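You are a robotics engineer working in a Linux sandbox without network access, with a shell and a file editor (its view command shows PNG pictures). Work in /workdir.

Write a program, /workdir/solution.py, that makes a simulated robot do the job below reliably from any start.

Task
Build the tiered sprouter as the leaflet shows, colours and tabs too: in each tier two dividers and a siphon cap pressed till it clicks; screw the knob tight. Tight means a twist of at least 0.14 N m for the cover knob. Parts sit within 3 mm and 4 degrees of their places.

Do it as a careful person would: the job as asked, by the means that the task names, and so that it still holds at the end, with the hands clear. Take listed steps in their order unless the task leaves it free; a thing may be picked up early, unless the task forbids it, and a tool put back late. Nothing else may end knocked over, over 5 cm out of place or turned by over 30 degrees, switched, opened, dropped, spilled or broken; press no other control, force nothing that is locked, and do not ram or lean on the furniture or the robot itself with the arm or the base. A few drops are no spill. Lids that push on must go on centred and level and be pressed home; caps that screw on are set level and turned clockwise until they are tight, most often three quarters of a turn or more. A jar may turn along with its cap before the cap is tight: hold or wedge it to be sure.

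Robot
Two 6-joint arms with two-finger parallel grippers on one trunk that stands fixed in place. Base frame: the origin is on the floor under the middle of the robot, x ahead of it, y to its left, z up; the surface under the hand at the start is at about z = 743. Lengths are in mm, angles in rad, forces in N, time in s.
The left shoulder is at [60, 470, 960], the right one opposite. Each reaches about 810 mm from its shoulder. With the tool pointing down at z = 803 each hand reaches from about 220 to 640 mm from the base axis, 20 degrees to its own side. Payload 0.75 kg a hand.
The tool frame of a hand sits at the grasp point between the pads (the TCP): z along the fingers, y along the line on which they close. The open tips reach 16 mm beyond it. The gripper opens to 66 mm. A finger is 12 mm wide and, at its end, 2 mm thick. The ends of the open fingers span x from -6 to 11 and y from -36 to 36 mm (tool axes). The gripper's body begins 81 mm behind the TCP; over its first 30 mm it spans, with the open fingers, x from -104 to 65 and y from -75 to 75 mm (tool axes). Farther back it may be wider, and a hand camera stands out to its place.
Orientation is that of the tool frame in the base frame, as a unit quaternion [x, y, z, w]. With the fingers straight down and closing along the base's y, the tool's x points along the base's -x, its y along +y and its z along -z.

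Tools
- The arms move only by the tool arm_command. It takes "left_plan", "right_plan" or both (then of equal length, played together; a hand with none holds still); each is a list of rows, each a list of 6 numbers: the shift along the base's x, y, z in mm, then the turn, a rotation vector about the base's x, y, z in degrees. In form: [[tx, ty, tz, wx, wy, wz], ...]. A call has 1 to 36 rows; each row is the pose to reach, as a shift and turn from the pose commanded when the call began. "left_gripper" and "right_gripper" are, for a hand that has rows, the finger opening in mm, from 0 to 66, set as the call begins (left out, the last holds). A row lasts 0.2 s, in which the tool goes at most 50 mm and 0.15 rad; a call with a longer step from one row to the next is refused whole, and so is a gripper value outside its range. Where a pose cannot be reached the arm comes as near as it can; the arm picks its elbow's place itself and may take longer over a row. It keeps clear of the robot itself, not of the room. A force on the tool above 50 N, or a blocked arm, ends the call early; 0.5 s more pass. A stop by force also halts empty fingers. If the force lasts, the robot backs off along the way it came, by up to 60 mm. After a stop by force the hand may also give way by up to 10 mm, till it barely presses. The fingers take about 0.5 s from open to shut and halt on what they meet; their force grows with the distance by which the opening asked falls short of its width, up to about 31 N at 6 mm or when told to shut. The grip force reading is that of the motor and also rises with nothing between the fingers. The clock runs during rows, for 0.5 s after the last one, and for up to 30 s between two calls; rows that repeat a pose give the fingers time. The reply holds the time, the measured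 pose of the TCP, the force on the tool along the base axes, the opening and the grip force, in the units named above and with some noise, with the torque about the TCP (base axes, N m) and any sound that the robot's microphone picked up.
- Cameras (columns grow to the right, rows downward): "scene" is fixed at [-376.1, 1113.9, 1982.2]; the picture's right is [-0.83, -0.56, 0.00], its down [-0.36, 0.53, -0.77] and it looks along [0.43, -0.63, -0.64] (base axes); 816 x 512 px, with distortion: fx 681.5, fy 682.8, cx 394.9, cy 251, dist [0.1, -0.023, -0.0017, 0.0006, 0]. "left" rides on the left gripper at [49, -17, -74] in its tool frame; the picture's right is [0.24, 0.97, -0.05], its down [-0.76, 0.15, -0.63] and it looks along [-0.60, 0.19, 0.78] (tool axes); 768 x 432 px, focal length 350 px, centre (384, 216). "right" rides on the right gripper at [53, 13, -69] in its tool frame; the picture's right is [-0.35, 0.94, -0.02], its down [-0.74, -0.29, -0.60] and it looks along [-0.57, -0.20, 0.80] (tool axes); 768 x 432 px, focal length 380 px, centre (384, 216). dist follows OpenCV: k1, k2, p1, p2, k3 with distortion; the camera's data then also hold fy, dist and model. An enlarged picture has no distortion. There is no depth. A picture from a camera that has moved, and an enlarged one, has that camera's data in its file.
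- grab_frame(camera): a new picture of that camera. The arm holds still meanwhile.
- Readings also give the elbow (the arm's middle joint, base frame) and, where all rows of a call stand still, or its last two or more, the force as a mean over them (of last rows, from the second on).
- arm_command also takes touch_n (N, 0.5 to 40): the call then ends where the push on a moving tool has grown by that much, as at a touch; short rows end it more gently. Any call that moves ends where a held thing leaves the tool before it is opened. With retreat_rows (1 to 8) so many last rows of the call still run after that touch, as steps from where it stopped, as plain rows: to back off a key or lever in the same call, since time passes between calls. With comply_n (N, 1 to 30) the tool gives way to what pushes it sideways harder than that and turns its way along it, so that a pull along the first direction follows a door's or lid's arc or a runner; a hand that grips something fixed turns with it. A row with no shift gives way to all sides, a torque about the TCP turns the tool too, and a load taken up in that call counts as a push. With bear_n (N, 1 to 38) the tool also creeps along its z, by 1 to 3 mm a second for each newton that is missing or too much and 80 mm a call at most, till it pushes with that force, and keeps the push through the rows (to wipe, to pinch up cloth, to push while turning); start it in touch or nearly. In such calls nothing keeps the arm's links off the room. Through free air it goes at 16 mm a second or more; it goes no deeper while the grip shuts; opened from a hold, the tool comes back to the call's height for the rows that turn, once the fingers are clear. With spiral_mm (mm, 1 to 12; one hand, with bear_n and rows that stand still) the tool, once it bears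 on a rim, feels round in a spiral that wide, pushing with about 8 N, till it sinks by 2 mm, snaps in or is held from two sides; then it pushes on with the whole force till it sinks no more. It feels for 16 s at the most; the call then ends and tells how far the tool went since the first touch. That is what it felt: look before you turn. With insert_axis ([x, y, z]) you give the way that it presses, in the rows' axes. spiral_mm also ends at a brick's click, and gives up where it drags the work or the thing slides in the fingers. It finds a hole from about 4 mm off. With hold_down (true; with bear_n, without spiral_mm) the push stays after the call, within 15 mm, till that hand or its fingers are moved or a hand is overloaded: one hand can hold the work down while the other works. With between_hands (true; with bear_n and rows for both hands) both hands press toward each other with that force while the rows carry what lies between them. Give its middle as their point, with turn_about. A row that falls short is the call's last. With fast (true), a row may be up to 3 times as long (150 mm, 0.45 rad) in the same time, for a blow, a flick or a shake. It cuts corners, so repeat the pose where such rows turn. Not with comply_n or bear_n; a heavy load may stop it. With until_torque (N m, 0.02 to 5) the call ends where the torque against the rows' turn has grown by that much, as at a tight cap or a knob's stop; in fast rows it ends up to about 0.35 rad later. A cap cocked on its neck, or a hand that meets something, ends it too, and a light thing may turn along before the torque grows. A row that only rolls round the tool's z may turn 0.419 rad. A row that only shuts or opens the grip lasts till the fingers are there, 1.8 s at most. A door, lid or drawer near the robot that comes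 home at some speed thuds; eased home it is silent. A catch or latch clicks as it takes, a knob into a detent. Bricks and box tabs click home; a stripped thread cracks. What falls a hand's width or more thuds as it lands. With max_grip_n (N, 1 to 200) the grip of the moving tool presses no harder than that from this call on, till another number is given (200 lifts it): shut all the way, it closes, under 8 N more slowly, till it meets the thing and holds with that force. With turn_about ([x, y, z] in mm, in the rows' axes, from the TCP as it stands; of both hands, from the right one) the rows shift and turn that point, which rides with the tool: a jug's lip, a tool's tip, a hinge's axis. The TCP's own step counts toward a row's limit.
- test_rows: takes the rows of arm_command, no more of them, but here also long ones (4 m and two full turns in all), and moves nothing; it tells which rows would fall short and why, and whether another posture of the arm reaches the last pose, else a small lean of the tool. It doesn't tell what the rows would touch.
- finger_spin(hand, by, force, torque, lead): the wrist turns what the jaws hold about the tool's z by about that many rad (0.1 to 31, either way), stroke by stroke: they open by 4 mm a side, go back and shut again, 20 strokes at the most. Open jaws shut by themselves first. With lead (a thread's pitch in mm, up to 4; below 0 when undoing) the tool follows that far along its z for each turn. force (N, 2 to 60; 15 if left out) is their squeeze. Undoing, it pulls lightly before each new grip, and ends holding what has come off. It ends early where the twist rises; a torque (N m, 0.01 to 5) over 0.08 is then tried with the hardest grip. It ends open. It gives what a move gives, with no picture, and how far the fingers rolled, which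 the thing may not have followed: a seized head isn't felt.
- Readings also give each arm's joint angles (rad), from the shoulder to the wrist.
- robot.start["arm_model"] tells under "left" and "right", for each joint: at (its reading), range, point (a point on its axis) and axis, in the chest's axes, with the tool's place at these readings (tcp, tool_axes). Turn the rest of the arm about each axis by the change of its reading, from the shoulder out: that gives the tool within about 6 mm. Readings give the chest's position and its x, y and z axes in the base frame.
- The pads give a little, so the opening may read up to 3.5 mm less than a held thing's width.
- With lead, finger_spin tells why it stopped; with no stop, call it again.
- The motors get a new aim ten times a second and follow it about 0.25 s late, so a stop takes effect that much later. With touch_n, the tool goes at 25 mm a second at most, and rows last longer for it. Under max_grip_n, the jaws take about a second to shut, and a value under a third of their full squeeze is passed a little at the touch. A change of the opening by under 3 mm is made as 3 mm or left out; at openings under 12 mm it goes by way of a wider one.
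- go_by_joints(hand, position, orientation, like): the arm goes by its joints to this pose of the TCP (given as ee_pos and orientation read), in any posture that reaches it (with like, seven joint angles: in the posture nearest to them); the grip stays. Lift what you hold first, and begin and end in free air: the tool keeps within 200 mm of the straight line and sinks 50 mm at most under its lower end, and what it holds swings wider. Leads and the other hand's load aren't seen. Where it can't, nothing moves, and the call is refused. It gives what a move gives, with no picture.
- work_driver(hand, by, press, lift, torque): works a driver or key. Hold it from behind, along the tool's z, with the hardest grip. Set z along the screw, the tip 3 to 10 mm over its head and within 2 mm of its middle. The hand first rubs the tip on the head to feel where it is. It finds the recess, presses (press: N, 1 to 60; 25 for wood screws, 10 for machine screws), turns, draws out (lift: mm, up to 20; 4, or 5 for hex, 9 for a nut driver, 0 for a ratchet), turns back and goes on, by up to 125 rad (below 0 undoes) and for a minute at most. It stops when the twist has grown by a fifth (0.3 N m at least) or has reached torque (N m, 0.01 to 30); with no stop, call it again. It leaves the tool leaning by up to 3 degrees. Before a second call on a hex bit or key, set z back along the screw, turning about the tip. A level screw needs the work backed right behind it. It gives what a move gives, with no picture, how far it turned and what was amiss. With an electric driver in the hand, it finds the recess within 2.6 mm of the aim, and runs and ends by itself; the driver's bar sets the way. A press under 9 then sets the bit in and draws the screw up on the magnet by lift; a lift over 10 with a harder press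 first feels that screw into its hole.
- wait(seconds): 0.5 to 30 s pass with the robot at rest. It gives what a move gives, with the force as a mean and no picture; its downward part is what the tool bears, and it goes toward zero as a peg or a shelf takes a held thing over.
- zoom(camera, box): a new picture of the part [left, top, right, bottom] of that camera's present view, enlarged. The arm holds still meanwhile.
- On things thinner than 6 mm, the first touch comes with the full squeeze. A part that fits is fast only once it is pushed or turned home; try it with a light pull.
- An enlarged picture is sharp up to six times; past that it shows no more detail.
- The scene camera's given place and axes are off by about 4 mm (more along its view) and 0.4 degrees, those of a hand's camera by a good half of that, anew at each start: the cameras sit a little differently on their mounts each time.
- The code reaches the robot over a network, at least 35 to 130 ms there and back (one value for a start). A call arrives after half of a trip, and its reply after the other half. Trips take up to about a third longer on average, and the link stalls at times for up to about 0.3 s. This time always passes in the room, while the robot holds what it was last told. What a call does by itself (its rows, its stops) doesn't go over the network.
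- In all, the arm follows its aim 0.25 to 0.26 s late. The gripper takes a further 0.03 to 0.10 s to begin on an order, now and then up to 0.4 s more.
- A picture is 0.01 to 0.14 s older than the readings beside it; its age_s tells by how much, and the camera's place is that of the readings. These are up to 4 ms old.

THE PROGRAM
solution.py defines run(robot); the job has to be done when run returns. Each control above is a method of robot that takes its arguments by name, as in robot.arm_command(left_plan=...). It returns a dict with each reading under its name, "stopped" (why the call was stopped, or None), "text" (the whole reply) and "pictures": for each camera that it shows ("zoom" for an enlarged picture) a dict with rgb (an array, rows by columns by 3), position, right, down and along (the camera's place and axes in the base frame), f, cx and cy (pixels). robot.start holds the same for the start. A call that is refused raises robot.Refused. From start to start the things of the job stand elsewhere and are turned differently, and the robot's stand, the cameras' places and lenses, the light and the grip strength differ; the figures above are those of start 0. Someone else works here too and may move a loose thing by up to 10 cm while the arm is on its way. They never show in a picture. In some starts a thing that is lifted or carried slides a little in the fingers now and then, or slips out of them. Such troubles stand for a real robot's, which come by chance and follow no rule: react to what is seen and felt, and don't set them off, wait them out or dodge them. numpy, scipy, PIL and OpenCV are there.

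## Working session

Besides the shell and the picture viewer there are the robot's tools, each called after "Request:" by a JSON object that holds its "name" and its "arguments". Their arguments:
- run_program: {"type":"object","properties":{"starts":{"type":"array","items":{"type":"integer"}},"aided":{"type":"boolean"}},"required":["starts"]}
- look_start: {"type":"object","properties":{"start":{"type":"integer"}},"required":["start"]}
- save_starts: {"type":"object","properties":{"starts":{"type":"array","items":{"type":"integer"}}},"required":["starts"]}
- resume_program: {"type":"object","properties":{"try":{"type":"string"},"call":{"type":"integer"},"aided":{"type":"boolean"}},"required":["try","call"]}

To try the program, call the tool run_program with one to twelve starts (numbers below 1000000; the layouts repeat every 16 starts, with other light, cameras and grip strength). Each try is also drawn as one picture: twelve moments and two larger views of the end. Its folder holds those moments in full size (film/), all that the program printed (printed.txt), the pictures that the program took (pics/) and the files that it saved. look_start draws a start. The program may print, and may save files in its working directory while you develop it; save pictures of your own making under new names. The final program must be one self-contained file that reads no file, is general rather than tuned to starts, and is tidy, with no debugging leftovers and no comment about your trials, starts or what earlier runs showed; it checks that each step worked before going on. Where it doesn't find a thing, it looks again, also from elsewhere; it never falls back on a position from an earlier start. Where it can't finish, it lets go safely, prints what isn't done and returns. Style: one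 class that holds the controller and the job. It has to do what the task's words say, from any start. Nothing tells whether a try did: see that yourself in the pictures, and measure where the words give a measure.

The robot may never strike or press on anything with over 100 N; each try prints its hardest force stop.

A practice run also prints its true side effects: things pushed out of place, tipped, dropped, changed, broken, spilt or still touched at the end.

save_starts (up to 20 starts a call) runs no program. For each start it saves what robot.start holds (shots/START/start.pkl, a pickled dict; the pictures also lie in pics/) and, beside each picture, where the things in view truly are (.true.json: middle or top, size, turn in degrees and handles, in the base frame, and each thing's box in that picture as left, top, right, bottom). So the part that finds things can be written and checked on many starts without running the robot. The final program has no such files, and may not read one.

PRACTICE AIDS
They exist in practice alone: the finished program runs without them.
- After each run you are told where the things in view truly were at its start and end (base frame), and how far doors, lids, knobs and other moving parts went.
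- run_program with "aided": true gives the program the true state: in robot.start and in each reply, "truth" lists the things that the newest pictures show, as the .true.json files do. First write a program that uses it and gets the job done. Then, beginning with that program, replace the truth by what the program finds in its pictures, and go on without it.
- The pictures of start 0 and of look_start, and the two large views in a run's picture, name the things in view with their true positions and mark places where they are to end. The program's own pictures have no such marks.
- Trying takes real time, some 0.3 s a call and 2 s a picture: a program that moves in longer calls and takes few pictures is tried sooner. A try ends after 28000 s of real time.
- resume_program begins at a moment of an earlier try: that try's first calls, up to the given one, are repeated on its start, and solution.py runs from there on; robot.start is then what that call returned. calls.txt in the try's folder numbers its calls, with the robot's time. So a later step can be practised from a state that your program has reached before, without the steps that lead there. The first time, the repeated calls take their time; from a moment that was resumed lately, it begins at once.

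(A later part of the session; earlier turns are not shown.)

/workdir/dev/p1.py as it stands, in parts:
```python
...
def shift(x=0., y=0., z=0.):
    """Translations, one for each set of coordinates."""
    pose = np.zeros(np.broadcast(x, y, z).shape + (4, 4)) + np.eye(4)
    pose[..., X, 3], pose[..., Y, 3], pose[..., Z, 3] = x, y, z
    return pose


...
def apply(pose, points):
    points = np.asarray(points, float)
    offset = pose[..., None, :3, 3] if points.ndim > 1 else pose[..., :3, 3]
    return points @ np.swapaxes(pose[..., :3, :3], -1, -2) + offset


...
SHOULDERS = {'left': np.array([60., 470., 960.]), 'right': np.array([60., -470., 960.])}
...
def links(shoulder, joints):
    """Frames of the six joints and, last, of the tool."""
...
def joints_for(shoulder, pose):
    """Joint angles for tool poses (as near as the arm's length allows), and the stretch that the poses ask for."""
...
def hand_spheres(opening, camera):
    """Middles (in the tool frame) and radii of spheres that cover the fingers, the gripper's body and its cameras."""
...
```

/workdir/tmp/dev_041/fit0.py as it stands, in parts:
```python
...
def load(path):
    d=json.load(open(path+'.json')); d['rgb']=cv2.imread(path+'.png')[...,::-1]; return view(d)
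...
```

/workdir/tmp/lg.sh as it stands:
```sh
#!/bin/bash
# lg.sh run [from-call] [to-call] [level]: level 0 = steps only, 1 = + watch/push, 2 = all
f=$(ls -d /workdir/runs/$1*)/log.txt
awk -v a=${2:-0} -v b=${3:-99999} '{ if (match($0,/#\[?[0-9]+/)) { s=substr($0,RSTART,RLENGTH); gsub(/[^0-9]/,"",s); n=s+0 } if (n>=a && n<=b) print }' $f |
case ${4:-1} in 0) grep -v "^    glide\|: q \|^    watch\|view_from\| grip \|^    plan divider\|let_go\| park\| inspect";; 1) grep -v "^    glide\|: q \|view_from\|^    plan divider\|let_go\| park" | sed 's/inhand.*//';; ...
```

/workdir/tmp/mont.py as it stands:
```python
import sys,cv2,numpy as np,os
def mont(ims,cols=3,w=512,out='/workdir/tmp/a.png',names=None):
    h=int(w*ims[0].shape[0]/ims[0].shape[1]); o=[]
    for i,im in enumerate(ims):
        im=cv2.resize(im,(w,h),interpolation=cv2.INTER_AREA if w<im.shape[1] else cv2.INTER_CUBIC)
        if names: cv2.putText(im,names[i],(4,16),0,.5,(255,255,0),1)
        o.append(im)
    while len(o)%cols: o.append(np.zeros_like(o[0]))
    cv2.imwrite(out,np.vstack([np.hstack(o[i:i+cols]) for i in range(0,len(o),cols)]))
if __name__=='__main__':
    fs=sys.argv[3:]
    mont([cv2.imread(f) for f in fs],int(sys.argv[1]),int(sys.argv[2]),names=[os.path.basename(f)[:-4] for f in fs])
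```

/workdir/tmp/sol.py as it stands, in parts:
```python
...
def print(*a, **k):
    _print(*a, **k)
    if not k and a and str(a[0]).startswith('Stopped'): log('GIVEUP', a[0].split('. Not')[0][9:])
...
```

View /workdir/tmp/a.png

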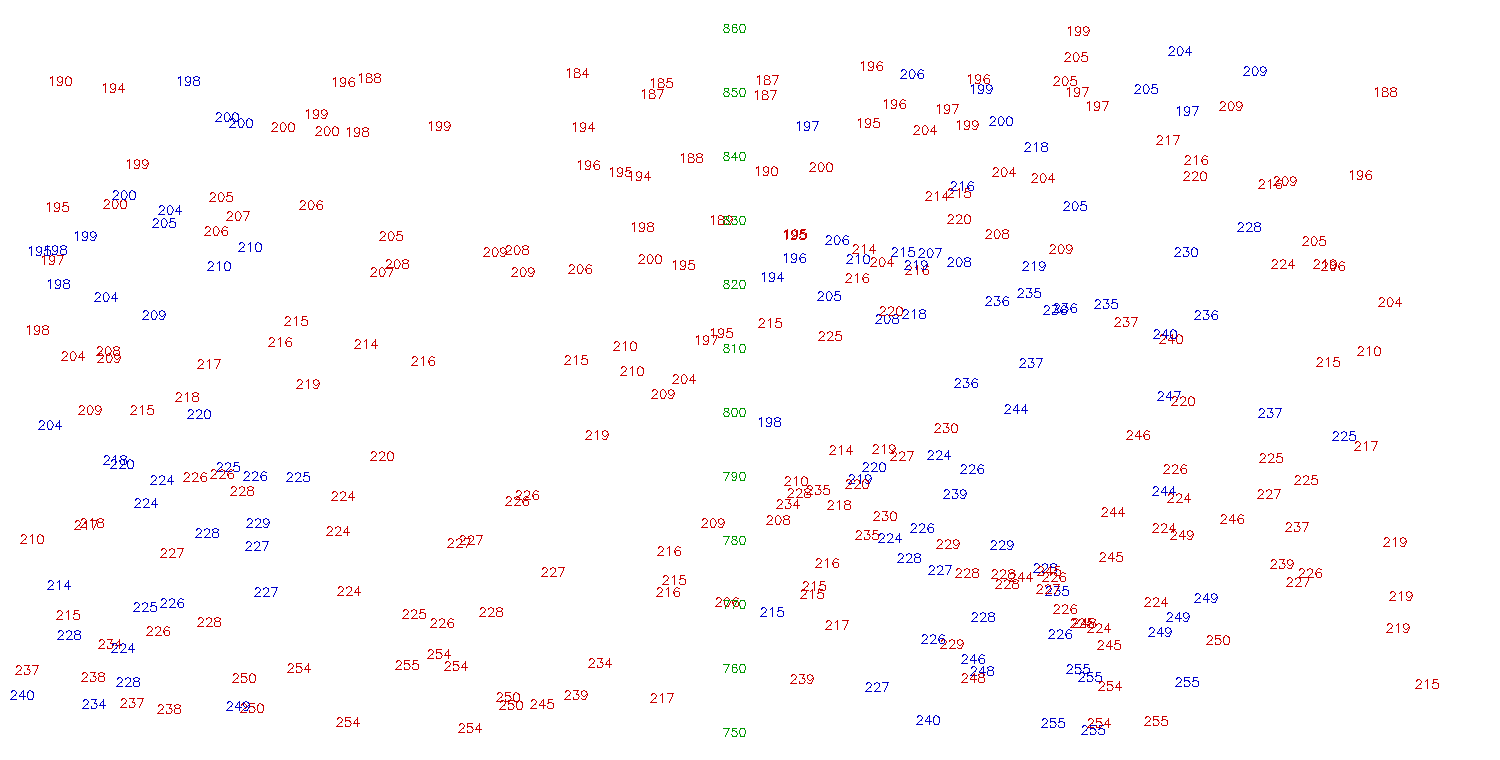

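```bash
cd /workdir; cat > tmp/t.py <<'E'
import numpy as np,sys,runpy,pickle,re,cv2
g=runpy.run_path('dev/p1.py'); globals().update(g)
np.set_printoptions(precision=1, suppress=True, linewidth=200)
L=np.load('tmp/limits.npy')
cam=shift(49,-17,-74)
S=hand_spheres(31,cam); P=apply(L,S[:,:3]); r=S[:,3]
room=(np.maximum(P[...,0]-175,P[...,2]-835)-r)
print(np.percentile(room.min(1)[L[:,1,3]<300],[0,5,25,50,75,95,99,100]))
B=L[:,1,3]>=300
res=[]
for x1 in range(130,185,5):
  for z1 in range(860,1000,10):
    for w in (70,85,100,115,130):
      q=np.minimum(room,np.max([P[...,0]-x1,P[...,2]-z1,abs(P[...,1]-470)-w],0)-r).min(1)[B]
      res.append((np.std(q),x1,z1,w,np.percentile(q,[0,5,25,50,75,95,99,100])))
res.sort(key=lambda r:r[0])
for r_ in res[:5]: print(r_)
E
python3 tmp/t.py; W=170 tmp/lg.sh 042_start40 350 400 2 | head -90
```

```text
[-3.9 -2.   1.4  2.4  3.5  5.7  6.6  7.3]
(np.float64(4.1663634710447734), 165, 890, 70, array([-14.1,  -6.8,  -1.9,   1.5,   3.4,   6. ,  10. ,  14.4]))
(np.float64(4.17620920636528), 160, 890, 70, array([-12.8,  -4.5,   0.5,   2.5,   4.8,   8.4,  13.3,  19.4]))
(np.float64(4.35897627665016), 165, 880, 70, array([-12.9,  -4.8,   0.5,   2.3,   4.1,   8.8,  15.3,  16.9]))
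(np.float64(4.396703397288377), 160, 880, 70, array([-10.6,  -3.1,   1.5,   3.3,   6.2,  11.5,  16.9,  20.5]))
(np.float64(4.407949825838561), 160, 900, 70, array([-12.8,  -5.7,  -1.8,   1.9,   3.9,   8.4,  10.8,  12.3]))
  #[353, 354] lr divider 5: q 0.50 sc 0.65 sh 0.77 su 0 at [400.  47. 846.] err [1.9 5.7 4.9] yaw 1.1 tilt 1.1/0
  searched  #[353, 354] lr divider 5: q 0.51 sc 0.65 sh 0.77 su 0 at [400.  47. 846.] err [1.9 5.8 4.9] yaw 1.2 tilt 1.0/0
  #[353, 354] lr yellow tier: q 0.87 sc 0.76 sh 0.54 su 4 at [370.  64. 834.] err [ 3.3  8.  -1.1] yaw 0.7 tilt 0.2/0
    watch True off [ 0.   0.8 12.1] [ 0.7 -0.2  0.6] inhand [-0.2  0.1 -0.1 -0.1 -0.1 -0.3]
    #354 past 18 True: h 11.6 top 12.5 -> 12.3 off [-2.2  0. ] -> [-0.7 -0. ]
    glide x1 off [0.6 0.9 1.8] [0.3 0.3 0.2] F [0.9 0.5 2.1] w 3.1
#355 t=556 let_go . yellow tier [400.0, 48.0, 822.0] [1.0, 1.0, 1.5, 0.02, 0.02, 0.01]
    #357 grip ((17.13517235194152),) w 16.9 N 0.1 F [-3.2 -4.3  0.1]
    glide x1 off [ 0.1  0.5 -2.2] [-0.5  0.4  0.2] F [-0.5  0.7 -4.3] w 16.9
    #359 grip (66.0,) w 66.0 N 0.2 F [ 1.4  2.2 -3.6]
  #[360, 361] lr divider 5: q 0.79 sc 0.93 sh 0.90 su 0 at [400.  48. 834.] err [ 3.5  8.2 -1.2] yaw 0.7 tilt 0.1/0
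  #[360, 361] lr yellow tier: q 0.83 sc 0.82 sh 0.57 su 1 at [370.  65. 834.] err [ 3.3  7.6 -1.1] yaw 0.8 tilt 0.2/0
    watch True off [ 0.2 -1.1 -0.1] [-0.2 -0.1  0. ] inhand [-0.1  0.  -0.4 -0.1  0.3 -0.2]
#361 t=562 add . yellow tier [24.0, 0.0, 8.0]
    plan divider 1: right cost 2.4 tilts 16 16 w 4.1 goal [357.  72. 822.] lean 0 yaw 151 cpu 0.0
    plan divider 2: right cost 2.4 tilts 16 16 w 4.1 goal [357.  72. 822.] lean 0 yaw 151 cpu 0.0
    plan divider 3: right cost 2.3 tilts 8 8 w 4.1 goal [357.  72. 822.] lean 0 yaw 151 cpu 0.0
#361 t=562 park right
#362 t=568 view_from left [378.4, 60.13, 844.27] 310 40 -0.91 .
#363 t=569 pick .
  #[365] r divider 3: q 0.88 sc 0.94 sh 0.94 su 0 at [ 377. -386.  762.] err [11.2  6.3 -0.4] yaw 0.8 tilt 0.0/0
    glide x1 off [0.  0.5 0.5] [-0.2  0.2  0.3] F [-0.4 -0.7  2. ] w 16.6
  #[367] r divider 3: q 0.85 sc 0.91 sh 0.99 su 1 at [ 377. -386.  762.] err [10.7  6.3 -0.2] yaw 0.8 tilt 0.0/0
    glide x1 off [-0.1  0.2 -0.1] [-0.  -0.2  0.3] F [0.9 0.  3.8] w 16.6
    #369 grip (0,) w 3.1 N 32.4 F [-0.3  0.5  2.8]
    glide x1 off [-1.8  0.3 -1.6] [ 0.2 -0.5 -0.1] F [ 4.   0.1 -4.4] w 3.1
#370 t=578 seat .
  #[371] l yellow tier: q 0.90 sc 0.83 sh 0.63 su 0 at [370.  65. 834.] err [ 3.1  7.6 -1. ] yaw 0.7 tilt 0.2/0
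  #[373, 374] lr divider 3: q 0.89 sc 0.89 sh 0.85 su 1 at [355.  71. 886.] err [ 2.8  7.1 -0.4] yaw 0.6 tilt 1.1/1
  #[373, 374] lr yellow tier: q 0.79 sc 0.82 sh 0.53 su 1 at [370.  65. 834.] err [ 3.3  7.6 -1. ] yaw 0.7 tilt 0.2/0
    watch True off [ 1.1  2.3 51.5] [ 0.9  0.1 -0.1] inhand [ 0.2 -0.1 -0.6  0.1  0.2  0.1]
#374 t=583 thread . 32 1
#374 t=583 line_up . 38 [0.0, 0.0, 0.0] False
    glide x2 off [-0.5 -0.4 -3.5] [-0.6 -0.3  0.3] F [ 6.  11.3  1. ] w 3.1
  #[377, 378] lr divider 3: q 0.65 sc 0.70 sh 0.86 su 13 at [357.  72. 872.] err [3.8 6.9 0.6] yaw 0.8 tilt 1.5/1
  #[377, 378] lr yellow tier: q 0.77 sc 0.83 sh 0.50 su 3 at [370.  64. 834.] err [ 3.3  7.5 -1. ] yaw 0.7 tilt 0.2/0
    watch True off [ 0.2 -0.2 37.9] [-1.7  0.2  0.2] inhand [-0.5 -0.1 -2.2 -0.1 -1.7  0.3]
    glide x1 off [ 0.1 -0.7 -1.1] [-0.3 -0.4 -0.1] F [ -6.3 -11.5  -1.6] w 3.1
  #[380, 381] lr divider 3: q 0.71 sc 0.74 sh 0.85 su 2 at [357.  71. 872.] err [2.8 8.2 2.1] yaw 0.4 tilt 0.3/2
  #[380, 381] lr yellow tier: q 0.79 sc 0.83 sh 0.50 su 2 at [370.  65. 834.] err [ 3.3  7.6 -1. ] yaw 0.7 tilt 0.2/0
    watch True off [-0.9  1.1 37.8] [-0.2  0.3 -0.3] inhand [-0.5 -0.1 -2.3 -0.2 -2.   0.3]
    !! lag [ -0. -15.  31.  -3. -19.   4.] [ -5.3 -11.9  -1.8]
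    glide x1 off [ 0.3 -1.1 -0.5] [ 0.  -0.4 -0.3] F [ -5.3 -11.9  -1.8] w 3.1
    glide x1 off [ 1.  -0.   0.9] [-0.  -0.4 -0.3] F [ -6.5 -11.1  -1.6] w 3.1
    glide x1 off [-0.8 -0.2 -0.4] [-0.2  0.1  0.2] F [-0.3 -0.5  1.4] w 3.1
    glide x1 off [-0.4  0.5 -0.4] [-0.   0.   0.3] F [ -6.  -10.4  -1.2] w 3.1
    glide x1 off [1.8 1.2 3. ] [ 0.2 -0.5 -0.2] F [ -6.1 -11.9  -1.6] w 3.1
    glide x1 off [-1.5 -1.8 -2.7] [-0.7  0.4  0.1] F [-2.6 -4.   1. ] w 3.1
    !! lag [ -0.  12. -36.   2.  14.  -2.] [ -6.2 -11.1  -0.9]
    glide x1 off [1.1 2.8 3.4] [ 0.3 -0.1  0.1] F [ -6.2 -11.1  -0.9] w 3.1
    #390 stir 3: moved [-5.6 -0.5 -6.5] h 35.6 -> 28.8 off [ 1.3 -0.2] F [-2.4  0.2  2.2]
    #391 stir 4.5: moved [-3.5  1.6 -8.9] h 28.8 -> 19.8 off [-3.   1.5] F [4.5 0.1 1.6]
  #[392, 393] lr divider 3: q 0.86 sc 0.91 sh 0.85 su 5 at [354.  71. 855.] err [ 3.3  7.5 -0.6] yaw 0.2 tilt 4.3/5
  #[392, 393] lr yellow tier: q 0.70 sc 0.80 sh 0.48 su 4 at [370.  63. 834.] err [ 3.1  8.1 -1. ] yaw 0.6 tilt 0.2/0
    watch True off [ 2.2 -0.4 21.3] [-4.4  0.4  0.5] inhand [-2.7 -0.1 -3.   0.  -8.6  0.3]
    #393 past 32 True: h 19.8 top 21.8 -> 24.5 off [-3.   1.5] -> [0.5 2.2]
#393 t=607 thread . 18 1
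#393 t=607 line_up . 24 [0.0, 0.0, 0.0] False
    glide x2 off [1.7 2.7 1.6] [ 1.1  0.4 -0.2] F [ 7.1 13.1 -0.5] w 3.1
  #[396, 397] lr divider 3: q 0.76 sc 0.90 sh 0.87 su 1 at [358.  73. 861.] err [ 3.9  7.1 -1.2] yaw 0.2 tilt 6.1/7
  #[396, 397] lr yellow tier: q 0.48 sc 0.58 sh 0.49 su 64 at [371.  64. 834.] err [ 2.2  6.3 -1. ] yaw 0.6 tilt 0.2/0
  #[396, 397] lr yellow tier: q 0.70 sc 0.81 sh 0.48 su 1 at [372.  65. 834.] err [ 3.1  7.3 -1. ] yaw 0.4 tilt 0.2/0
    watch True off [ 1.  -1.1 27. ] [-6.3 -0.9 -0.2] inhand [-2.8 -0.1 -3.   0.1 -8.7  0.3]
    glide x2 off [1.8 1.4 1.5] [0.9 0.3 0.1] F [ 7.6 13.7 -0.6] w 3.1
  #[400, 401] lr divider 3: q 0.74 sc 0.88 sh 0.86 su 0 at [359.  73. 860.] err [ 3.4  7.3 -0.6] yaw 0.3 tilt 7.0/7
  #[400, 401] lr yellow tier: q 0.72 sc 0.81 sh 0.49 su 0 at [372.  65. 834.] err [ 3.1  7.2 -1. ] yaw 0.4 tilt 0.2/0
    watch True off [-0.3 -2.2 26.5] [-7.1 -0.6 -0.2] inhand [-2.8 -0.1 -3.   0.1 -8.7  0.3]
    glide x2 off [ 1.6 -0.2  4.1] [ 0.  -0.3  0.2] F [ 3.3  6.4 -1.4] w 3.1
```

```bash
cd /workdir; W=200 tmp/lg.sh 042_start50 660 690 2 | head -40; echo; W=200 tmp/lg.sh 042_start53 326 345 2 | head -30; grep -h "left the\|leaves\|slipped" runs/04[012]*/log.txt runs/03[5-9]*/log.txt | sed 's/.*arm_command: //' | sort | uniq -c
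```

```text
  #[667, 668] lr cover: q 0.94 sc 0.98 sh 0.83 su 0 at [339. -22. 911.] err [-0.9  2.9 -1.4] yaw 0.3 tilt 0.7/1
  #[667, 668] lr orange tier: q 0.69 sc 0.42 sh 0.06 su 4 at [331. -23. 878.] err [ 1.9  1.2 -2. ] yaw 0.4 tilt 0.1/0
    watch True off [ 1.2 -0.4  1.6] [ 0.7  0.1 -0.1] inhand [-0.4  0.1 -1.4 -0.2 -0.1 -0.1]
    #668 past 6 True: h 1.6 top 2.7 -> 2.4 off [-0.1 -0.3] -> [-0.3  1.2]
    glide x1 off [0.2 1.  3.2] [-0.2 -0.8  0.2] F [ 6.  10.7  0.1] w 22.4
#669 t=1067 let_go . orange tier [341.0, -22.0, 894.0] [1.0, 1.0, 1.5, 0.02, 0.02, 0.01]
    #671 grip ((43.05446640947028),) w 43.3 N 0.0 F [-1.8 -2.8 -3.6]
    glide x1 off [ 0.3  0.  -2.1] [-0.4  0.2  0.2] F [-0.3 -1.8 -4.2] w 43.3
    #673 grip (66.0,) w 66.1 N 0.0 F [-1.4 -1.9 -4.4]
  #[674, 675] lr cover: q 0.97 sc 0.99 sh 0.92 su 1 at [341. -22. 910.] err [-0.3  3.2 -1.3] yaw 0.7 tilt 0.2/0
  #[674, 675] lr orange tier: q 0.73 sc 0.35 sh 0.07 su 3 at [332. -23. 878.] err [ 0.8  1.9 -2. ] yaw 1.0 tilt 0.1/0
    watch True off [-0.4 -1.1  0.7] [ 0.  -0.1  0.1] inhand [ 0.2 -0.2 -0.9 -0.1 -0.8 -0.2]
#675 t=1073 add ['knob'] cover [0.0, 0.0, 21.0]
#675 t=1073 inspect knob
#675 t=1073 view_from left [331.36, 410.07, 763.67] 170 62 -0.22
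  #[677] l knob: q 0.87 sc 0.89 sh 1.00 su 2 at [333. 409. 758.] err [-1.7  2.4 -0.8] tilt 1.2/0
  #[677] l knob: q 0.49 sc 0.53 sh 1.00 su 7 at [334. 410. 758.] err [-0.6  2.6 -1. ] tilt 101.6/0
  #[677] l knob: q 0.60 sc 0.67 sh 1.00 su 7 at [333. 410. 761.] err [-2.   2.5  1.9] tilt 62.3/0
    plan knob: left cost 2.1 tilts 15 16 w 31.4 goal [342. -22. 915.] lean 0 yaw 61 cpu 0.1
#677 t=1078 view_from right [341.55, -22.21, 876.91] 310 40 1.01 .
#678 t=1084 pick .
  #[680] l knob: q 0.99 sc 0.99 sh 1.00 su 0 at [333. 409. 758.] err [-1.8  2.3 -1.1] tilt 1.4/0
    glide x2 off [0.  0.1 1. ] [ 0.2 -0.   0.3] F [ 1.8 -0.7  1.8] w 49.0
  #[683] l knob: q 0.98 sc 0.98 sh 1.00 su 4 at [334. 409. 758.] err [-1.4  2.3 -1.4] tilt 5.7/0
    glide x2 off [ 0.2  0.4 -0.3] [-0.1 -0.4  0.2] F [ 5.2 -1.5 -3.1] w 49.0
    #686 grip (0,) w 30.4 N 32.5 F [ 2.8 -1.3 -0.3]
    glide x1 off [-1.2  0.3 -0.4] [-0.  -0.1 -0.1] F [ 3.7 -0.7 -3.8] w 30.4
#687 t=1097 seat .
  #[688] r cover: q 0.95 sc 0.98 sh 1.00 su 2 at [341. -23. 909.] err [-0.   2.1 -2.2] yaw 0.7 tilt 0.1/0
  #689 arm_command: stopped in row 7 (left hand): the held thing left the tool; the commanded pose is now the measured one heard: thud, thud | stopped in row 7 (left hand): the held thing left the too
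    !! lag [ 599. -708. 1211.  351. -261. 2300.] [-2.1  1.1 -1.3]
    #690 grip (0,) w 0.0 N 24.7 F [-2.7  1.5 -1.1]
#690 t=1101 lose knob
  #690 seat FAILED
#690 t=1101 search ['knob'] .
#690 t=1101 view_from left [352.28, 382.86, 755.51] 330 68

    #327 stir 3: moved [ 0.9 -0.  -4. ] h 15.2 -> 11.3 off [-0.1 -0.2] F [ 2.7 -0.2  0.6]
  #[328, 329] lr divider 1: q 0.79 sc 0.85 sh 0.78 su 1 at [345.  45. 845.] err [-0.6 -5.8 -0.9] yaw -0.7 tilt 0.9/0
  #[328, 329] lr yellow tier: q 0.54 sc 0.69 sh 0.46 su 4 at [378.  37. 833.] err [-1.7 -5.4 -0.8] yaw -0.7 tilt 0.1/0
    watch True off [ 0.  -0.9 11.7] [-0.4 -0.5  0.1] inhand [-1.3  0.2 -0.4 -0.2 -0.2 -0.3]
    #329 past 18 True: h 11.3 top 11.9 -> 11.8 off [-0.1 -0.2] -> [-0.8 -0.3]
    glide x1 off [-0.5 -0.4  1.9] [-0.7 -0.4  0.1] F [1.  1.8 1.7] w 2.9
#330 t=523 let_go . yellow tier [345.0, 45.0, 821.0] [1.0, 1.0, 1.5, 0.02, 0.02, 0.01]
    #332 grip ((17.10725035721409),) w 17.0 N 0.2 F [1.1 0.7 1.2]
    glide x1 off [ 0.4  0.2 -2.4] [-0.  -0.  -0.2] F [ 1.3  1.4 -3.3] w 17.0
    #334 grip (66.0,) w 65.9 N 0.0 F [-1.8 -1.  -2.3]
  #[335, 336] lr divider 1: q 0.56 sc 0.80 sh 0.85 su 1 at [346.  45. 833.] err [-1.2 -5.6 -1. ] yaw -0.7 tilt 0.8/0
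  #[335, 336] lr yellow tier: q 0.80 sc 0.72 sh 0.49 su 2 at [378.  36. 833.] err [-0.8 -5.6 -0.8] yaw -0.9 tilt 0.1/0
    watch True off [ 0.6 -0.3 -0.5] [-0.1 -0.7  0. ] inhand [ 0.6  0.5 -0.7  0.5 -0.2 -0.1]
#336 t=528 add . yellow tier [24.0, 0.0, 8.0]
    plan divider 2: right cost 2.2 tilts 8 8 w 4.1 goal [393.  32. 821.] lean 0 yaw 164 cpu 0.0
    plan divider 3: right cost 2.2 tilts 8 8 w 4.1 goal [393.  32. 821.] lean 0 yaw 164 cpu 0.0
    plan divider 5: right cost 3.6 tilts 32 32 w 4.1 goal [393.  32. 821.] lean 0 yaw 164 cpu 0.0
#336 t=528 park right
#337 t=534 view_from left [369.34, 38.92, 843.46] 310 40 -0.95 .
#338 t=536 pick .
  #[340] r divider 2: q 0.99 sc 0.96 sh 0.94 su 0 at [ 509. -389.  761.] err [-6.8 -6.6 -1. ] yaw -0.6 tilt 0.0/0
    glide x1 off [-0.4  0.6 -1.2] [ 0.  -0.1  0. ] F [-5.5 -1.2  0.8] w 17.3
  #[342] r divider 2: q 0.97 sc 0.93 sh 0.59 su 0 at [ 509. -389.  761.] err [-6.7 -6.7 -1.1] yaw -0.4 tilt 0.0/0
    glide x3 off [-0.3 -0.7 -0.7] [-0.1  0.6 -0.4] F [-1.7 -0.6 -1.5] w 17.3
      1 stopped in row 1 (left hand): the held thing left the tool; the commanded pose is now the measured one stopped in row 1 (left hand): the held thing left the tool; the commanded pose is now the measured one
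      3 stopped in row 2 (left hand): the held thing left the tool; the commanded pose is now the measured one heard: snap | stopped in row 2 (left hand): the held thing left the tool; the commanded pose is now the measured one
      1 stopped in row 2 (right hand): the held thing left the tool; the commanded pose is now the measured one heard: snap | stopped in row 2 (right hand): the held thing left the tool; the commanded pose is now the measured one
      1 stopped in row 4 (left hand): the held thing left the tool; the commanded pose is now the measured one heard: snap | stopped in row 4 (left hand): the held thing left the tool; the commanded pose is now the measured one
      1 stopped in row 4 (right hand): the held thing left the tool; the commanded pose is now the measured one stopped in row 4 (right hand): the held thing left the tool; the commanded pose is now the measured one
      1 stopped in row 6 (left hand): the held thing left the tool; the commanded pose is now the measured one stopped in row 6 (left hand): the held thing left the tool; the commanded pose is now the measured one
      1 stopped in row 7 (left hand): the held thing left the tool; the commanded pose is now the measured one heard: thud, thud | stopped in row 7 (left hand): the held thing left the tool; the commanded pose is now the measured one
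      1 stopped in row 7 (right hand): the held thing left the tool; the commanded pose is now the measured one heard: thud | stopped in row 7 (right hand): the held thing left the tool; the commanded pose is now the measured one
```

```bash
cd /workdir; for f in runs/0[34]*/log.txt; do grep -B3 "arm_command: .*\(held\|left the\)" $f | grep "^#\|arm_command" | tr '\n' ' ' | sed "s|^|$f |; s/cpu=[0-9]* //g" | cut -c1-260; [ -n "$(grep 'arm_command: .*\(held\|left the\)' $f)" ] && echo; done | grep -v '^$' | sed 's/runs.//; s/.log.txt//' | cut -c1-200
```

```text
036_start8   #282 arm_command: stopped in row 2 (left hand): the held thing left the tool; the commanded pose is now the measured one heard: snap | stopped in row 2 (left hand): the held thing left th
039_start10   #208 arm_command: None heard: snap   #209 arm_command: stopped in row 4 (right hand): the held thing left the tool; the commanded pose is now the measured one stopped in row 4 (right han
040_start8 #103 t=219 seat .   #105 arm_command: stopped in row 6 (left hand): the held thing left the tool; the commanded pose is now the measured one stopped in row 6 (left hand): the held thing lef
041_start35   #268 arm_command: stopped in row 2 (left hand): the held thing left the tool; the commanded pose is now the measured one heard: snap | stopped in row 2 (left hand): the held thing left t
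041_start39   #260 arm_command: stopped in row 4 (left hand): the held thing left the tool; the commanded pose is now the measured one heard: snap | stopped in row 4 (left hand): the held thing left t
041_start42   #501 arm_command: stopped in row 2 (left hand): the held thing left the tool; the commanded pose is now the measured one heard: snap | stopped in row 2 (left hand): the held thing left t
042_start50 #687 t=1097 seat .   #689 arm_command: stopped in row 7 (left hand): the held thing left the tool; the commanded pose is now the measured one heard: thud, thud | stopped in row 7 (left han
042_start53 #347 t=547 seat .   #349 arm_command: stopped in row 7 (right hand): the held thing left the tool; the commanded pose is now the measured one heard: thud | stopped in row 7 (right hand): t
```

```bash
cd /workdir; for f in runs/0*/log.txt; do grep -H "arm_command: stopped.*held thing" $f | grep -v snap| cut -c1-90; done; ls runs/042_start50/pics | tail -5; python3 tmp/mont.py 2 700 runs/042_start50/film/$(ls runs/042_start50/film | head -1) $(ls runs/042_start50/ov/*.jpg | awk -F/ '$4>="0690"' | head -1) runs/042_start53/film/$(ls runs/042_start53/film | tail -1) $(ls runs/042_start53/ov/*.jpg | awk -F/ '$4>="0350"' | head -1); ls runs/042_start53/film
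```

```text
runs/017_start0/log.txt:  #87 arm_command: stopped in row 6 (left hand): the held thing le
runs/039_start10/log.txt:  #209 arm_command: stopped in row 4 (right hand): the held thing
runs/040_start8/log.txt:  #105 arm_command: stopped in row 6 (left hand): the held thing l
runs/041_start42/log.txt:  #965 arm_command: stopped in row 1 (left hand): the held thing 
runs/042_start50/log.txt:  #689 arm_command: stopped in row 7 (left hand): the held thing 
runs/042_start53/log.txt:  #349 arm_command: stopped in row 7 (right hand): the held thing
993_zoom.png
995_zoom.json
995_zoom.png
997_zoom.json
997_zoom.png
00_0s.png
01_37s.png
02_87s.png
03_123s.png
04_182s.png
05_233s.png
06_325s.png
07_407s.png
08_564s.png
09_702s.png
10_915s.png
11_1006s.png
```

View /workdir/tmp/a.png

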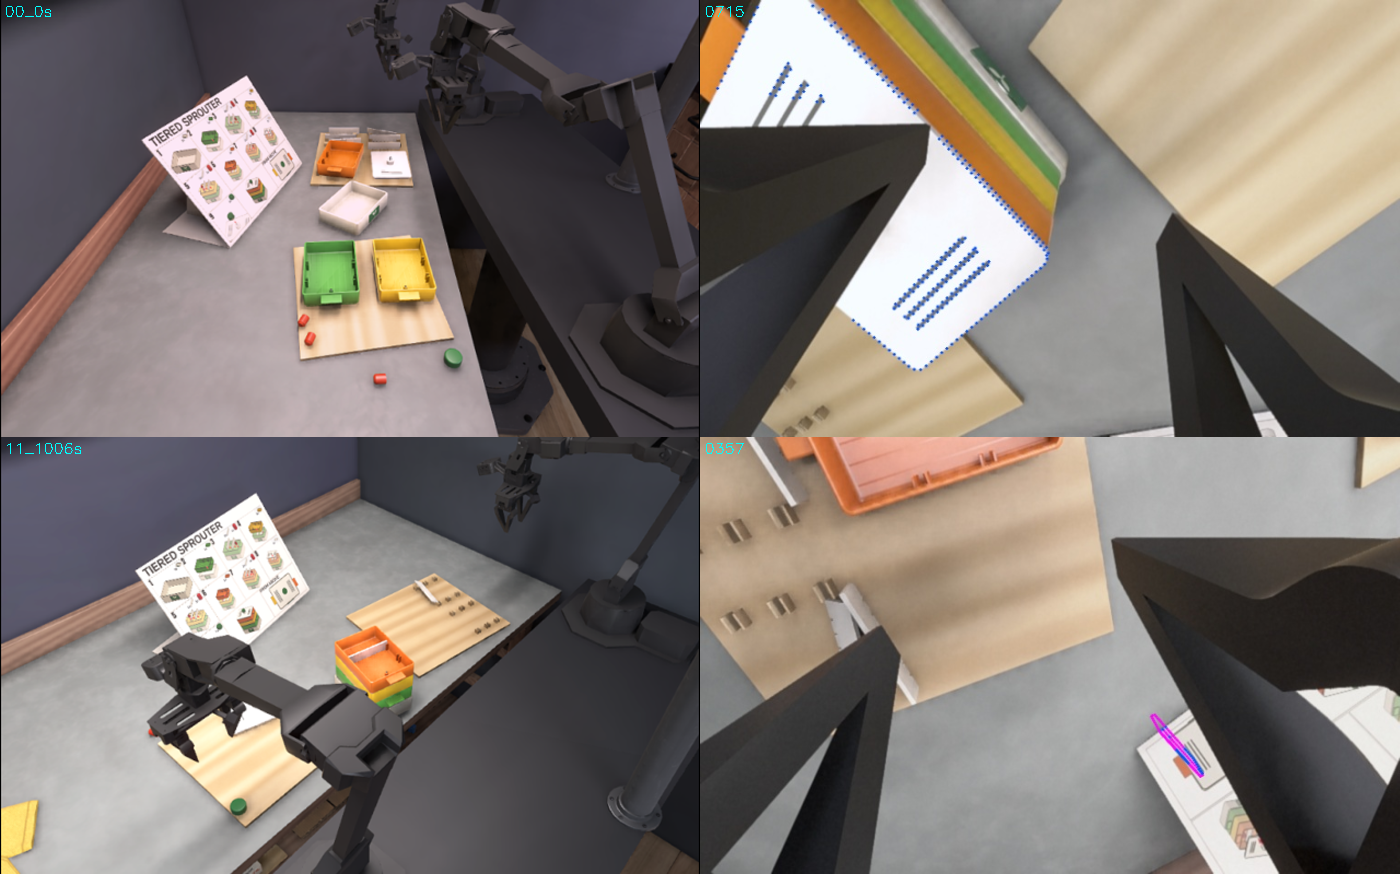

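```bash
cd /workdir; W=150 tmp/lg.sh 042_start33 44 56 2 | head -14; python3 tmp/mont.py 3 500 runs/042_start33/ov/00{48,50,52,54}.jpg runs/042_start40/ov/0373.jpg runs/042_start53/ov/0328.jpg
```

```text
  #[44] r yellow tier: q 0.94 sc 0.54 sh 0.85 su 0 at [ 377. -258.  764.] err [6.6 2.2 3.1] yaw -0.2 tilt 0.0/0
  #[44] r green tier: q 0.82 sc 0.59 sh 0.69 su 3 at [ 526. -260.  764.] err [6.3 2.5 3.1] yaw -0.1 tilt 0.0/0
  #[44] r divider 5: q 1.00 sc 0.96 sh 1.00 su 0 at [ 357. -486.  755.] err [7.4 1.7 3.5] yaw -0.2 tilt 0.0/0
  #[44] r divider 6: q 0.99 sc 0.88 sh 1.00 su 0 at [ 351. -461.  755.] err [7.8 1.8 3.4] yaw -0.1 tilt 0.0/0
#44 t=124 search . .
#44 t=124 view_from left [340.0, 390.0, 742.57] 330 68
  #[46] l siphon cap 1: q 0.60 sc 0.65 sh 1.00 su 1 at [561. 374. 749.] err [-1.6  3.7 10.4] tilt 1.8/90
  #[46] l siphon cap 1: q 0.79 sc 0.83 sh 1.00 su 2 at [567. 370. 744.] err [ 3.8 -0.1  5.4] tilt 91.5/90
  #[46] l siphon cap 1: q 0.54 sc 0.58 sh 1.00 su 2 at [558. 374. 750.] err [-4.8  3.9 10.7] tilt 177.5/90
  #[46] l siphon cap 2: q 0.53 sc 0.54 sh 1.00 su 4 at [309. 375. 752.] err [ 5.3  4.1 12.7] tilt 5.2/89
  #[46] l siphon cap 2: q 0.94 sc 0.96 sh 1.00 su 1 at [311. 372. 747.] err [7.  1.4 7.6] tilt 90.5/89
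  #[46] l siphon cap 2: q 0.34 sc 0.38 sh 1.00 su 8 at [307. 374. 757.] err [ 3.4  3.2 18. ] tilt 172.6/89
  #[46] l siphon cap 3: q 0.59 sc 0.62 sh 1.00 su 2 at [597. 254. 752.] err [5.8 1.1 5.2] tilt 3.4/90
  #[46] l siphon cap 3: q 0.83 sc 0.87 sh 1.00 su 1 at [602. 253. 750.] err [10.9  0.2  2.8] tilt 91.0/90
```

View /workdir/tmp/a.png

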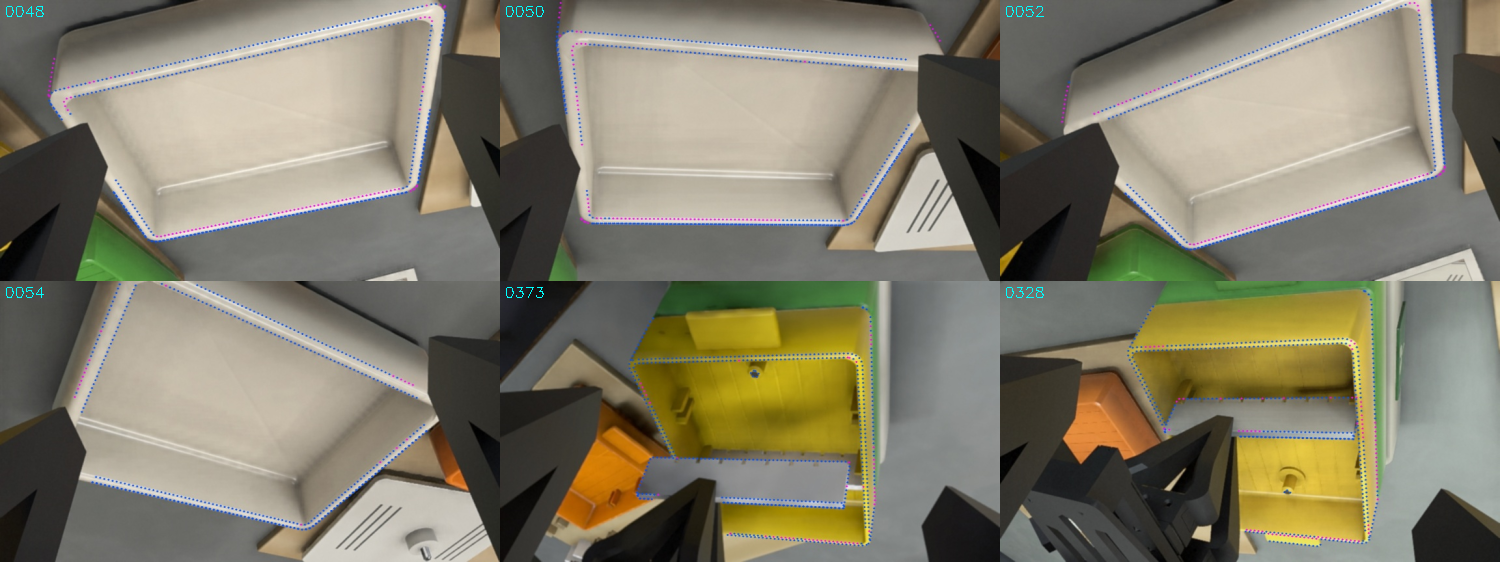

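```bash
cd /workdir; cat > tmp/t.py <<'E'
import numpy as np,sys,runpy,glob
g=runpy.run_path('dev/p1.py'); globals().update(g)
np.set_printoptions(precision=1, suppress=True, linewidth=200)
R=[]
for f in glob.glob('runs/04[12]*/moves.txt'):
    if any(k in f for k in ('t54','t62')): continue
    d=np.loadtxt(f)
    if 't40' in f: d=d[:200]
    for side in (0,1):
        e=d[(d[:,0]==side)&(d[:,1]>0)&(d[:,2]<97)]; sh=SHOULDERS['left' if side else 'right']
        Q=e[:,4:40].reshape(-1,6,6); P=links(sh,Q)[-1]
        st=joints_for(sh,P[:,3])[1]; dist=norm(P[:,3,:3,3]-P[:,0,:3,3],axis=1); m=P[:,5,:3,3]-P[:,3,:3,3]
        R+=list(np.c_[st,dist,norm(m[:,:2],axis=1),abs(m[:,2])])
R=np.array(R); R=R[R[:,1]<40]
for lo,hi in zip([0,450,500,530,550,565,575,585,592],[450,500,530,550,565,575,585,592,620]):
    k=(R[:,0]>=lo)&(R[:,0]<hi); print(lo,k.sum(),np.percentile(R[k,2],[50,90]),np.percentile(R[k,3],[50,90]))
E
python3 tmp/t.py; python3 tmp/su.py 042 | grep -A1 "43\|49\|44" | cut -c1-420
```

```text
0 1482 [0.9 1.8] [0.5 1.7]
450 464 [1.  2.1] [1.  4.4]
500 615 [0.9 2.5] [0.9 4.9]
530 600 [0.9 2.1] [0.9 3.4]
550 680 [0.8 2. ] [1.  2.6]
565 527 [0.8 1.9] [0.9 2.9]
575 361 [0.8 1.9] [1.  3.2]
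585 162 [0.8 2.1] [1.7 4.7]
592 204 [1.6 4.9] [ 2.7 10.7]
042/43 50 Bps |83 Tp:. |116 Dp:.:. |162 Dp:.:. |211 Crpsp:.~ |260 Tp:(5)~.~ |368 Dp:.~:.~ |412 Dp:.:. |455 Crpsp:. |503 Tp:. |531 Dp:.:. |573 Dp:.:. |620 Crps!p:. |664 Vp:. |695 Kp:.koooooooot END 926 1356.6
042/44 88 Bps |118 Tp:. |149 Dp:.:. |190 Dp:.:. |234 Crpsp:. |281 Tp:. |313 Dp:.:. |351 Dp:.:.~ |397 Crpsrpsp:.~ |462 Tp:. |493 Dp:.:. |533 Dp:.:. |577 C?r?rpsp:. |670 Vp:. |701 Kp:.koooooot END 909 1339.2
042/48 44 Bps |77 Tp:. |105 Dp:.:.~ |148 Dp:.:.~ |193 Crpsp:.~ |248 Tp:. |284 Dp:.:.~ |325 Dp:.~:.~ |376 Crpsp:. |422 Tp!:. |454 Dp:.~:.~ |504 Dp:.~:. |544 Crpsrpsp:.~ |609 Vp:. |639 Kp:.kooooooot END 848 1322.7
042/49 44 Bps |77 Tp:.~ |109 Dp:.~:. |154 Dp:.:. |191 Crpsrpsp:.~ |264 Tp:.~ |299 Dp:.:.~ |342 Dp:.:. |382 Crpsrpsp:.~ |449 Tp:. |477 Dp:.~:.~ |517 Dp:.:. |558 Crpsrpsp:. |625 Vp:. |656 Kp:.k.k.k.k.k.ko!oooooot! END 926 1370.3
042/50 50 Bps |82 Tp:... |133 Dp:.:. |171 Dp:.:.~ |219 Crpsrpsp:. |287 Tp:.~ |323 Dp:.~:. |362 Dp:.:. |399 Crpsrpsp:.~ |465 Tp:. |494 Dp:.:. |533 Dp:.~:.~ |576 Crpsrpsp:. |642 V!p:. |675 Kp#!LX?r?rrrrrrrrrr GIVEUP the knob could not be fitted END 939 1452.1
042/52 74 Bps |103 TpL?p:. |145 Dp:.:. |181 Dp:.:. |218 Crpsp:.~ |270 Tp:.~ |307 Dp:.~:. |350 Dp:.:. |393 Crpsp:. |441 Tp:. |470 Dp:.:. |508 Dp:.:.~ |548 Crpsrpsp:. |616 Vp:. |649 Kp:.k.kooooooot END 866 1293.3
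042/53 54 Bps |88 Tp:.~ |124 Dp:.:. |165 Dp:.~:. |210 Crpsp:. |265 Tp:. |296 Dp:.~:.~ |336 Dp#!LX?p:.~:.~ |445 Crpsp:.~ |500 Tp:. |535 D?p:.:. |619 Drrrrrrrrrrrr GIVEUP the divider could not be fitted END 621 1005.9
042/54 50 Bps |82 Tp:.~ |115 Dp:.:.~ |156 Dp:.~:.~ |201 Crpsp:.~P!! |269 T!p!L?!!!p!!!!!!!!!:.!!!!!!!!!!!!!!.!!!!!!!!!!!!!!.!!!!!!!!!!!!!!.!!!!!!!!!!!!!!.!!!!!!!!!!!!!!.!!!!!!!!!!!!!!.!!!!!!!!!!!!!!.!!!!!!!!!!!!!!.!!!!!!!!!!!!!!.!!!!!!!!!!!!!!.!!!!!!!!!!!!!!!!!:.!!!!!!!!!!!!!!.!!!!!!!!!!!!!!.!!!!!!!!!!!!!!.!!!!!!!!!!!!!!.!!!!!!!!!!!!!!.!!!!!!!!!!!!!!.!!!!!!!!!!!!!!.!!!!!!!!!!!!!!.!!!!!!!!!!!!!!~.!!!!!!!!!!!!!!.!!!!!!
042/61 56 BpL?ps |100 Tp:. |129 Dp:.:. |169 Dp:.:.~ |206 Crpsp:. |254 Tp:. |288 Dp:.:. |335 Dp:.:. |371 Crpsp:.~ |418 Tp:. |445 Dp:.:. |482 Dp:.:. |523 CrpsrpsL?p:.~ |592 Vp:. |624 Kp:.k.kooooooot END 859 1250.5
042/62 60 Bps |91 Tp!!!!!!!L?!!!!p!!!!!!!!L?!!!!p!!!!!!!!L?!!!!p!!!!!!!!L?!!!!!p!!!!!!!!L?!!!!p!!!!!!!!L?!!!p!!!!!!!!L?!!!p!!!!!!!!L?!!!p!!!!!!!!L?!!!!p!!!!!!!!L?!!!!p!!!!!!!!L?!!!p!!!!!!!!L GIVEUP the tier could not be fitted! END 331 667.3
```

```bash
cd /workdir; W=140 tmp/lg.sh 042_start43 260 330 1 | head -44; W=140 tmp/lg.sh 042_start49 656 722 1 | head -40
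```

```text
#260 t=432 add ['yellow tier'] green tier [0.0, 0.0, 34.0]
    plan yellow tier: right cost 2.4 tilts 8 8 w 2.3 goal [340.  42. 810.] lean 0 yaw -31 cpu 0.0
#262 t=439 pick .
    #272 grip (0,) w 2.5 N 20.9 F [-0.2 -1.2  4.6]
#273 t=454 seat .
    watch True off [ 2.3  2.4 24. ] [ 1.  -1.  -0.5] 
#277 t=458 thread . 6 1.6
#277 t=458 line_up . 12 [0.0, 0.0, 0.0] False
    watch True off [0.7 0.4 9.8] [ 0.2 -0.7  0. ] 
    watch True off [0. 2. 4.] [2.4 0.2 0.5] 
    #288 past 6 False: h 1.8 top 3.2 -> 6.7 off [-1.   0.6] -> [-1.9  0.3]
#288 t=468 line_up . 12 [0.0, 0.0, 0.0] True
    watch True off [ 2.  -1.   7.6] [-1.4 -1.  -0.2] 
    watch True off [-1.   1.7  3.3] [2.  0.2 0.1] 
    #302 past 6 False: h 2.6 top 3.4 -> 5.6 off [-0.4 -0. ] -> [-1.8 -0.7]
#302 t=484 line_up . 12 [0.0, 2.0, 0.0] True
    watch True off [ 0.9 -2.6 11.1] [-1.8 -0.9 -0.3] 
    watch True off [-0.7 -2.2 12.1] [ 0.  -0.3  0. ] 
    watch True off [-1.1  0.4  3. ] [ 2.7  0.4 -0.1] 
    #313 past 6 False: h 1.1 top 2.7 -> 6.2 off [-0.3  0.2] -> [-0.5 -1. ]
#313 t=493 line_up . 12 [0.0, -2.0, 0.0] True
    watch True off [2.1 1.1 9.4] [-1.6 -1.1  0.1] 
    watch True off [ 1.  -1.7 13.8] [-0.9 -0.8  0.1] 
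    watch True off [0.1 2.1 2.8] [ 2.1 -0.   0.5] 
    #330 past 6 False: h 1.5 top 2.9 -> 5.0 off [-1.   1.2] -> [-2.   0.4]
#330 t=510 line_up . 12 [2.0, 0.0, 0.0] True
#656 t=981 add ['knob'] cover [0.0, 0.0, 21.0]
#656 t=981 inspect knob
    plan knob: left cost 2.2 tilts 8 8 w 32.2 goal [346. -17. 906.] lean 0 yaw -105 cpu 0.1
#659 t=988 pick .
    #665 grip (0,) w 31.0 N 32.9 F [-2.6 -0.4  1.7]
#666 t=998 seat .
    watch True off [ 0.   1.5 33. ] [ 2.  -1.2  0.4] 
#670 t=1004 thread . 10 1
#670 t=1004 line_up . 16 [0.0, 0.0, 0.0] False
    watch True off [-0.3  0.3 17.1] [-0.2 -0.2 -0.2] 
    watch True off [-0.3  0.5  6.9] [ 0.4  0.6 -0.1] 
#682 t=1016 knob_caught .
  #686 knob_caught FAILED
    #686 past 10 False: h 6.7 top 6.9 -> 8.7 off [-0.4  0.3] -> [ 0.3 -0.5]
#686 t=1019 line_up . 16 [0.0, 0.0, 0.0] True
    watch True off [ 0.8  0.5 17.9] [ 0.1 -0.2 -0.1] 
    watch True off [0.  0.3 7.3] [ 0.6  0.7 -0. ] 
#696 t=1028 knob_caught .
  #701 knob_caught FAILED
    #701 past 10 False: h 6.8 top 7.0 -> 6.9 off [-1.  -0.4] -> [-0.3  0.3]
#701 t=1033 line_up . 16 [0.0, 1.0, 0.0] True
    watch True off [ 0.1  0.  15.4] [-0.3  0.1 -0.1] 
    watch True off [ 0.8 -0.3 10.2] [-0.6  0.4 -0.1] 
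#709 t=1039 knob_caught .
  #714 knob_caught FAILED
    #714 past 10 False: h 9.8 top 9.9 -> 9.1 off [1.1 0.4] -> [0.4 0.2]
#714 t=1044 line_up . 16 [0.0, -1.0, 0.0] True
    watch True off [ 0.1 -1.5 19.9] [ 0.1 -0.7 -0.3] 
    watch True off [-0.5  0.4  7.7] [ 1.1  0.1 -0.1] 
#722 t=1050 knob_caught .
```

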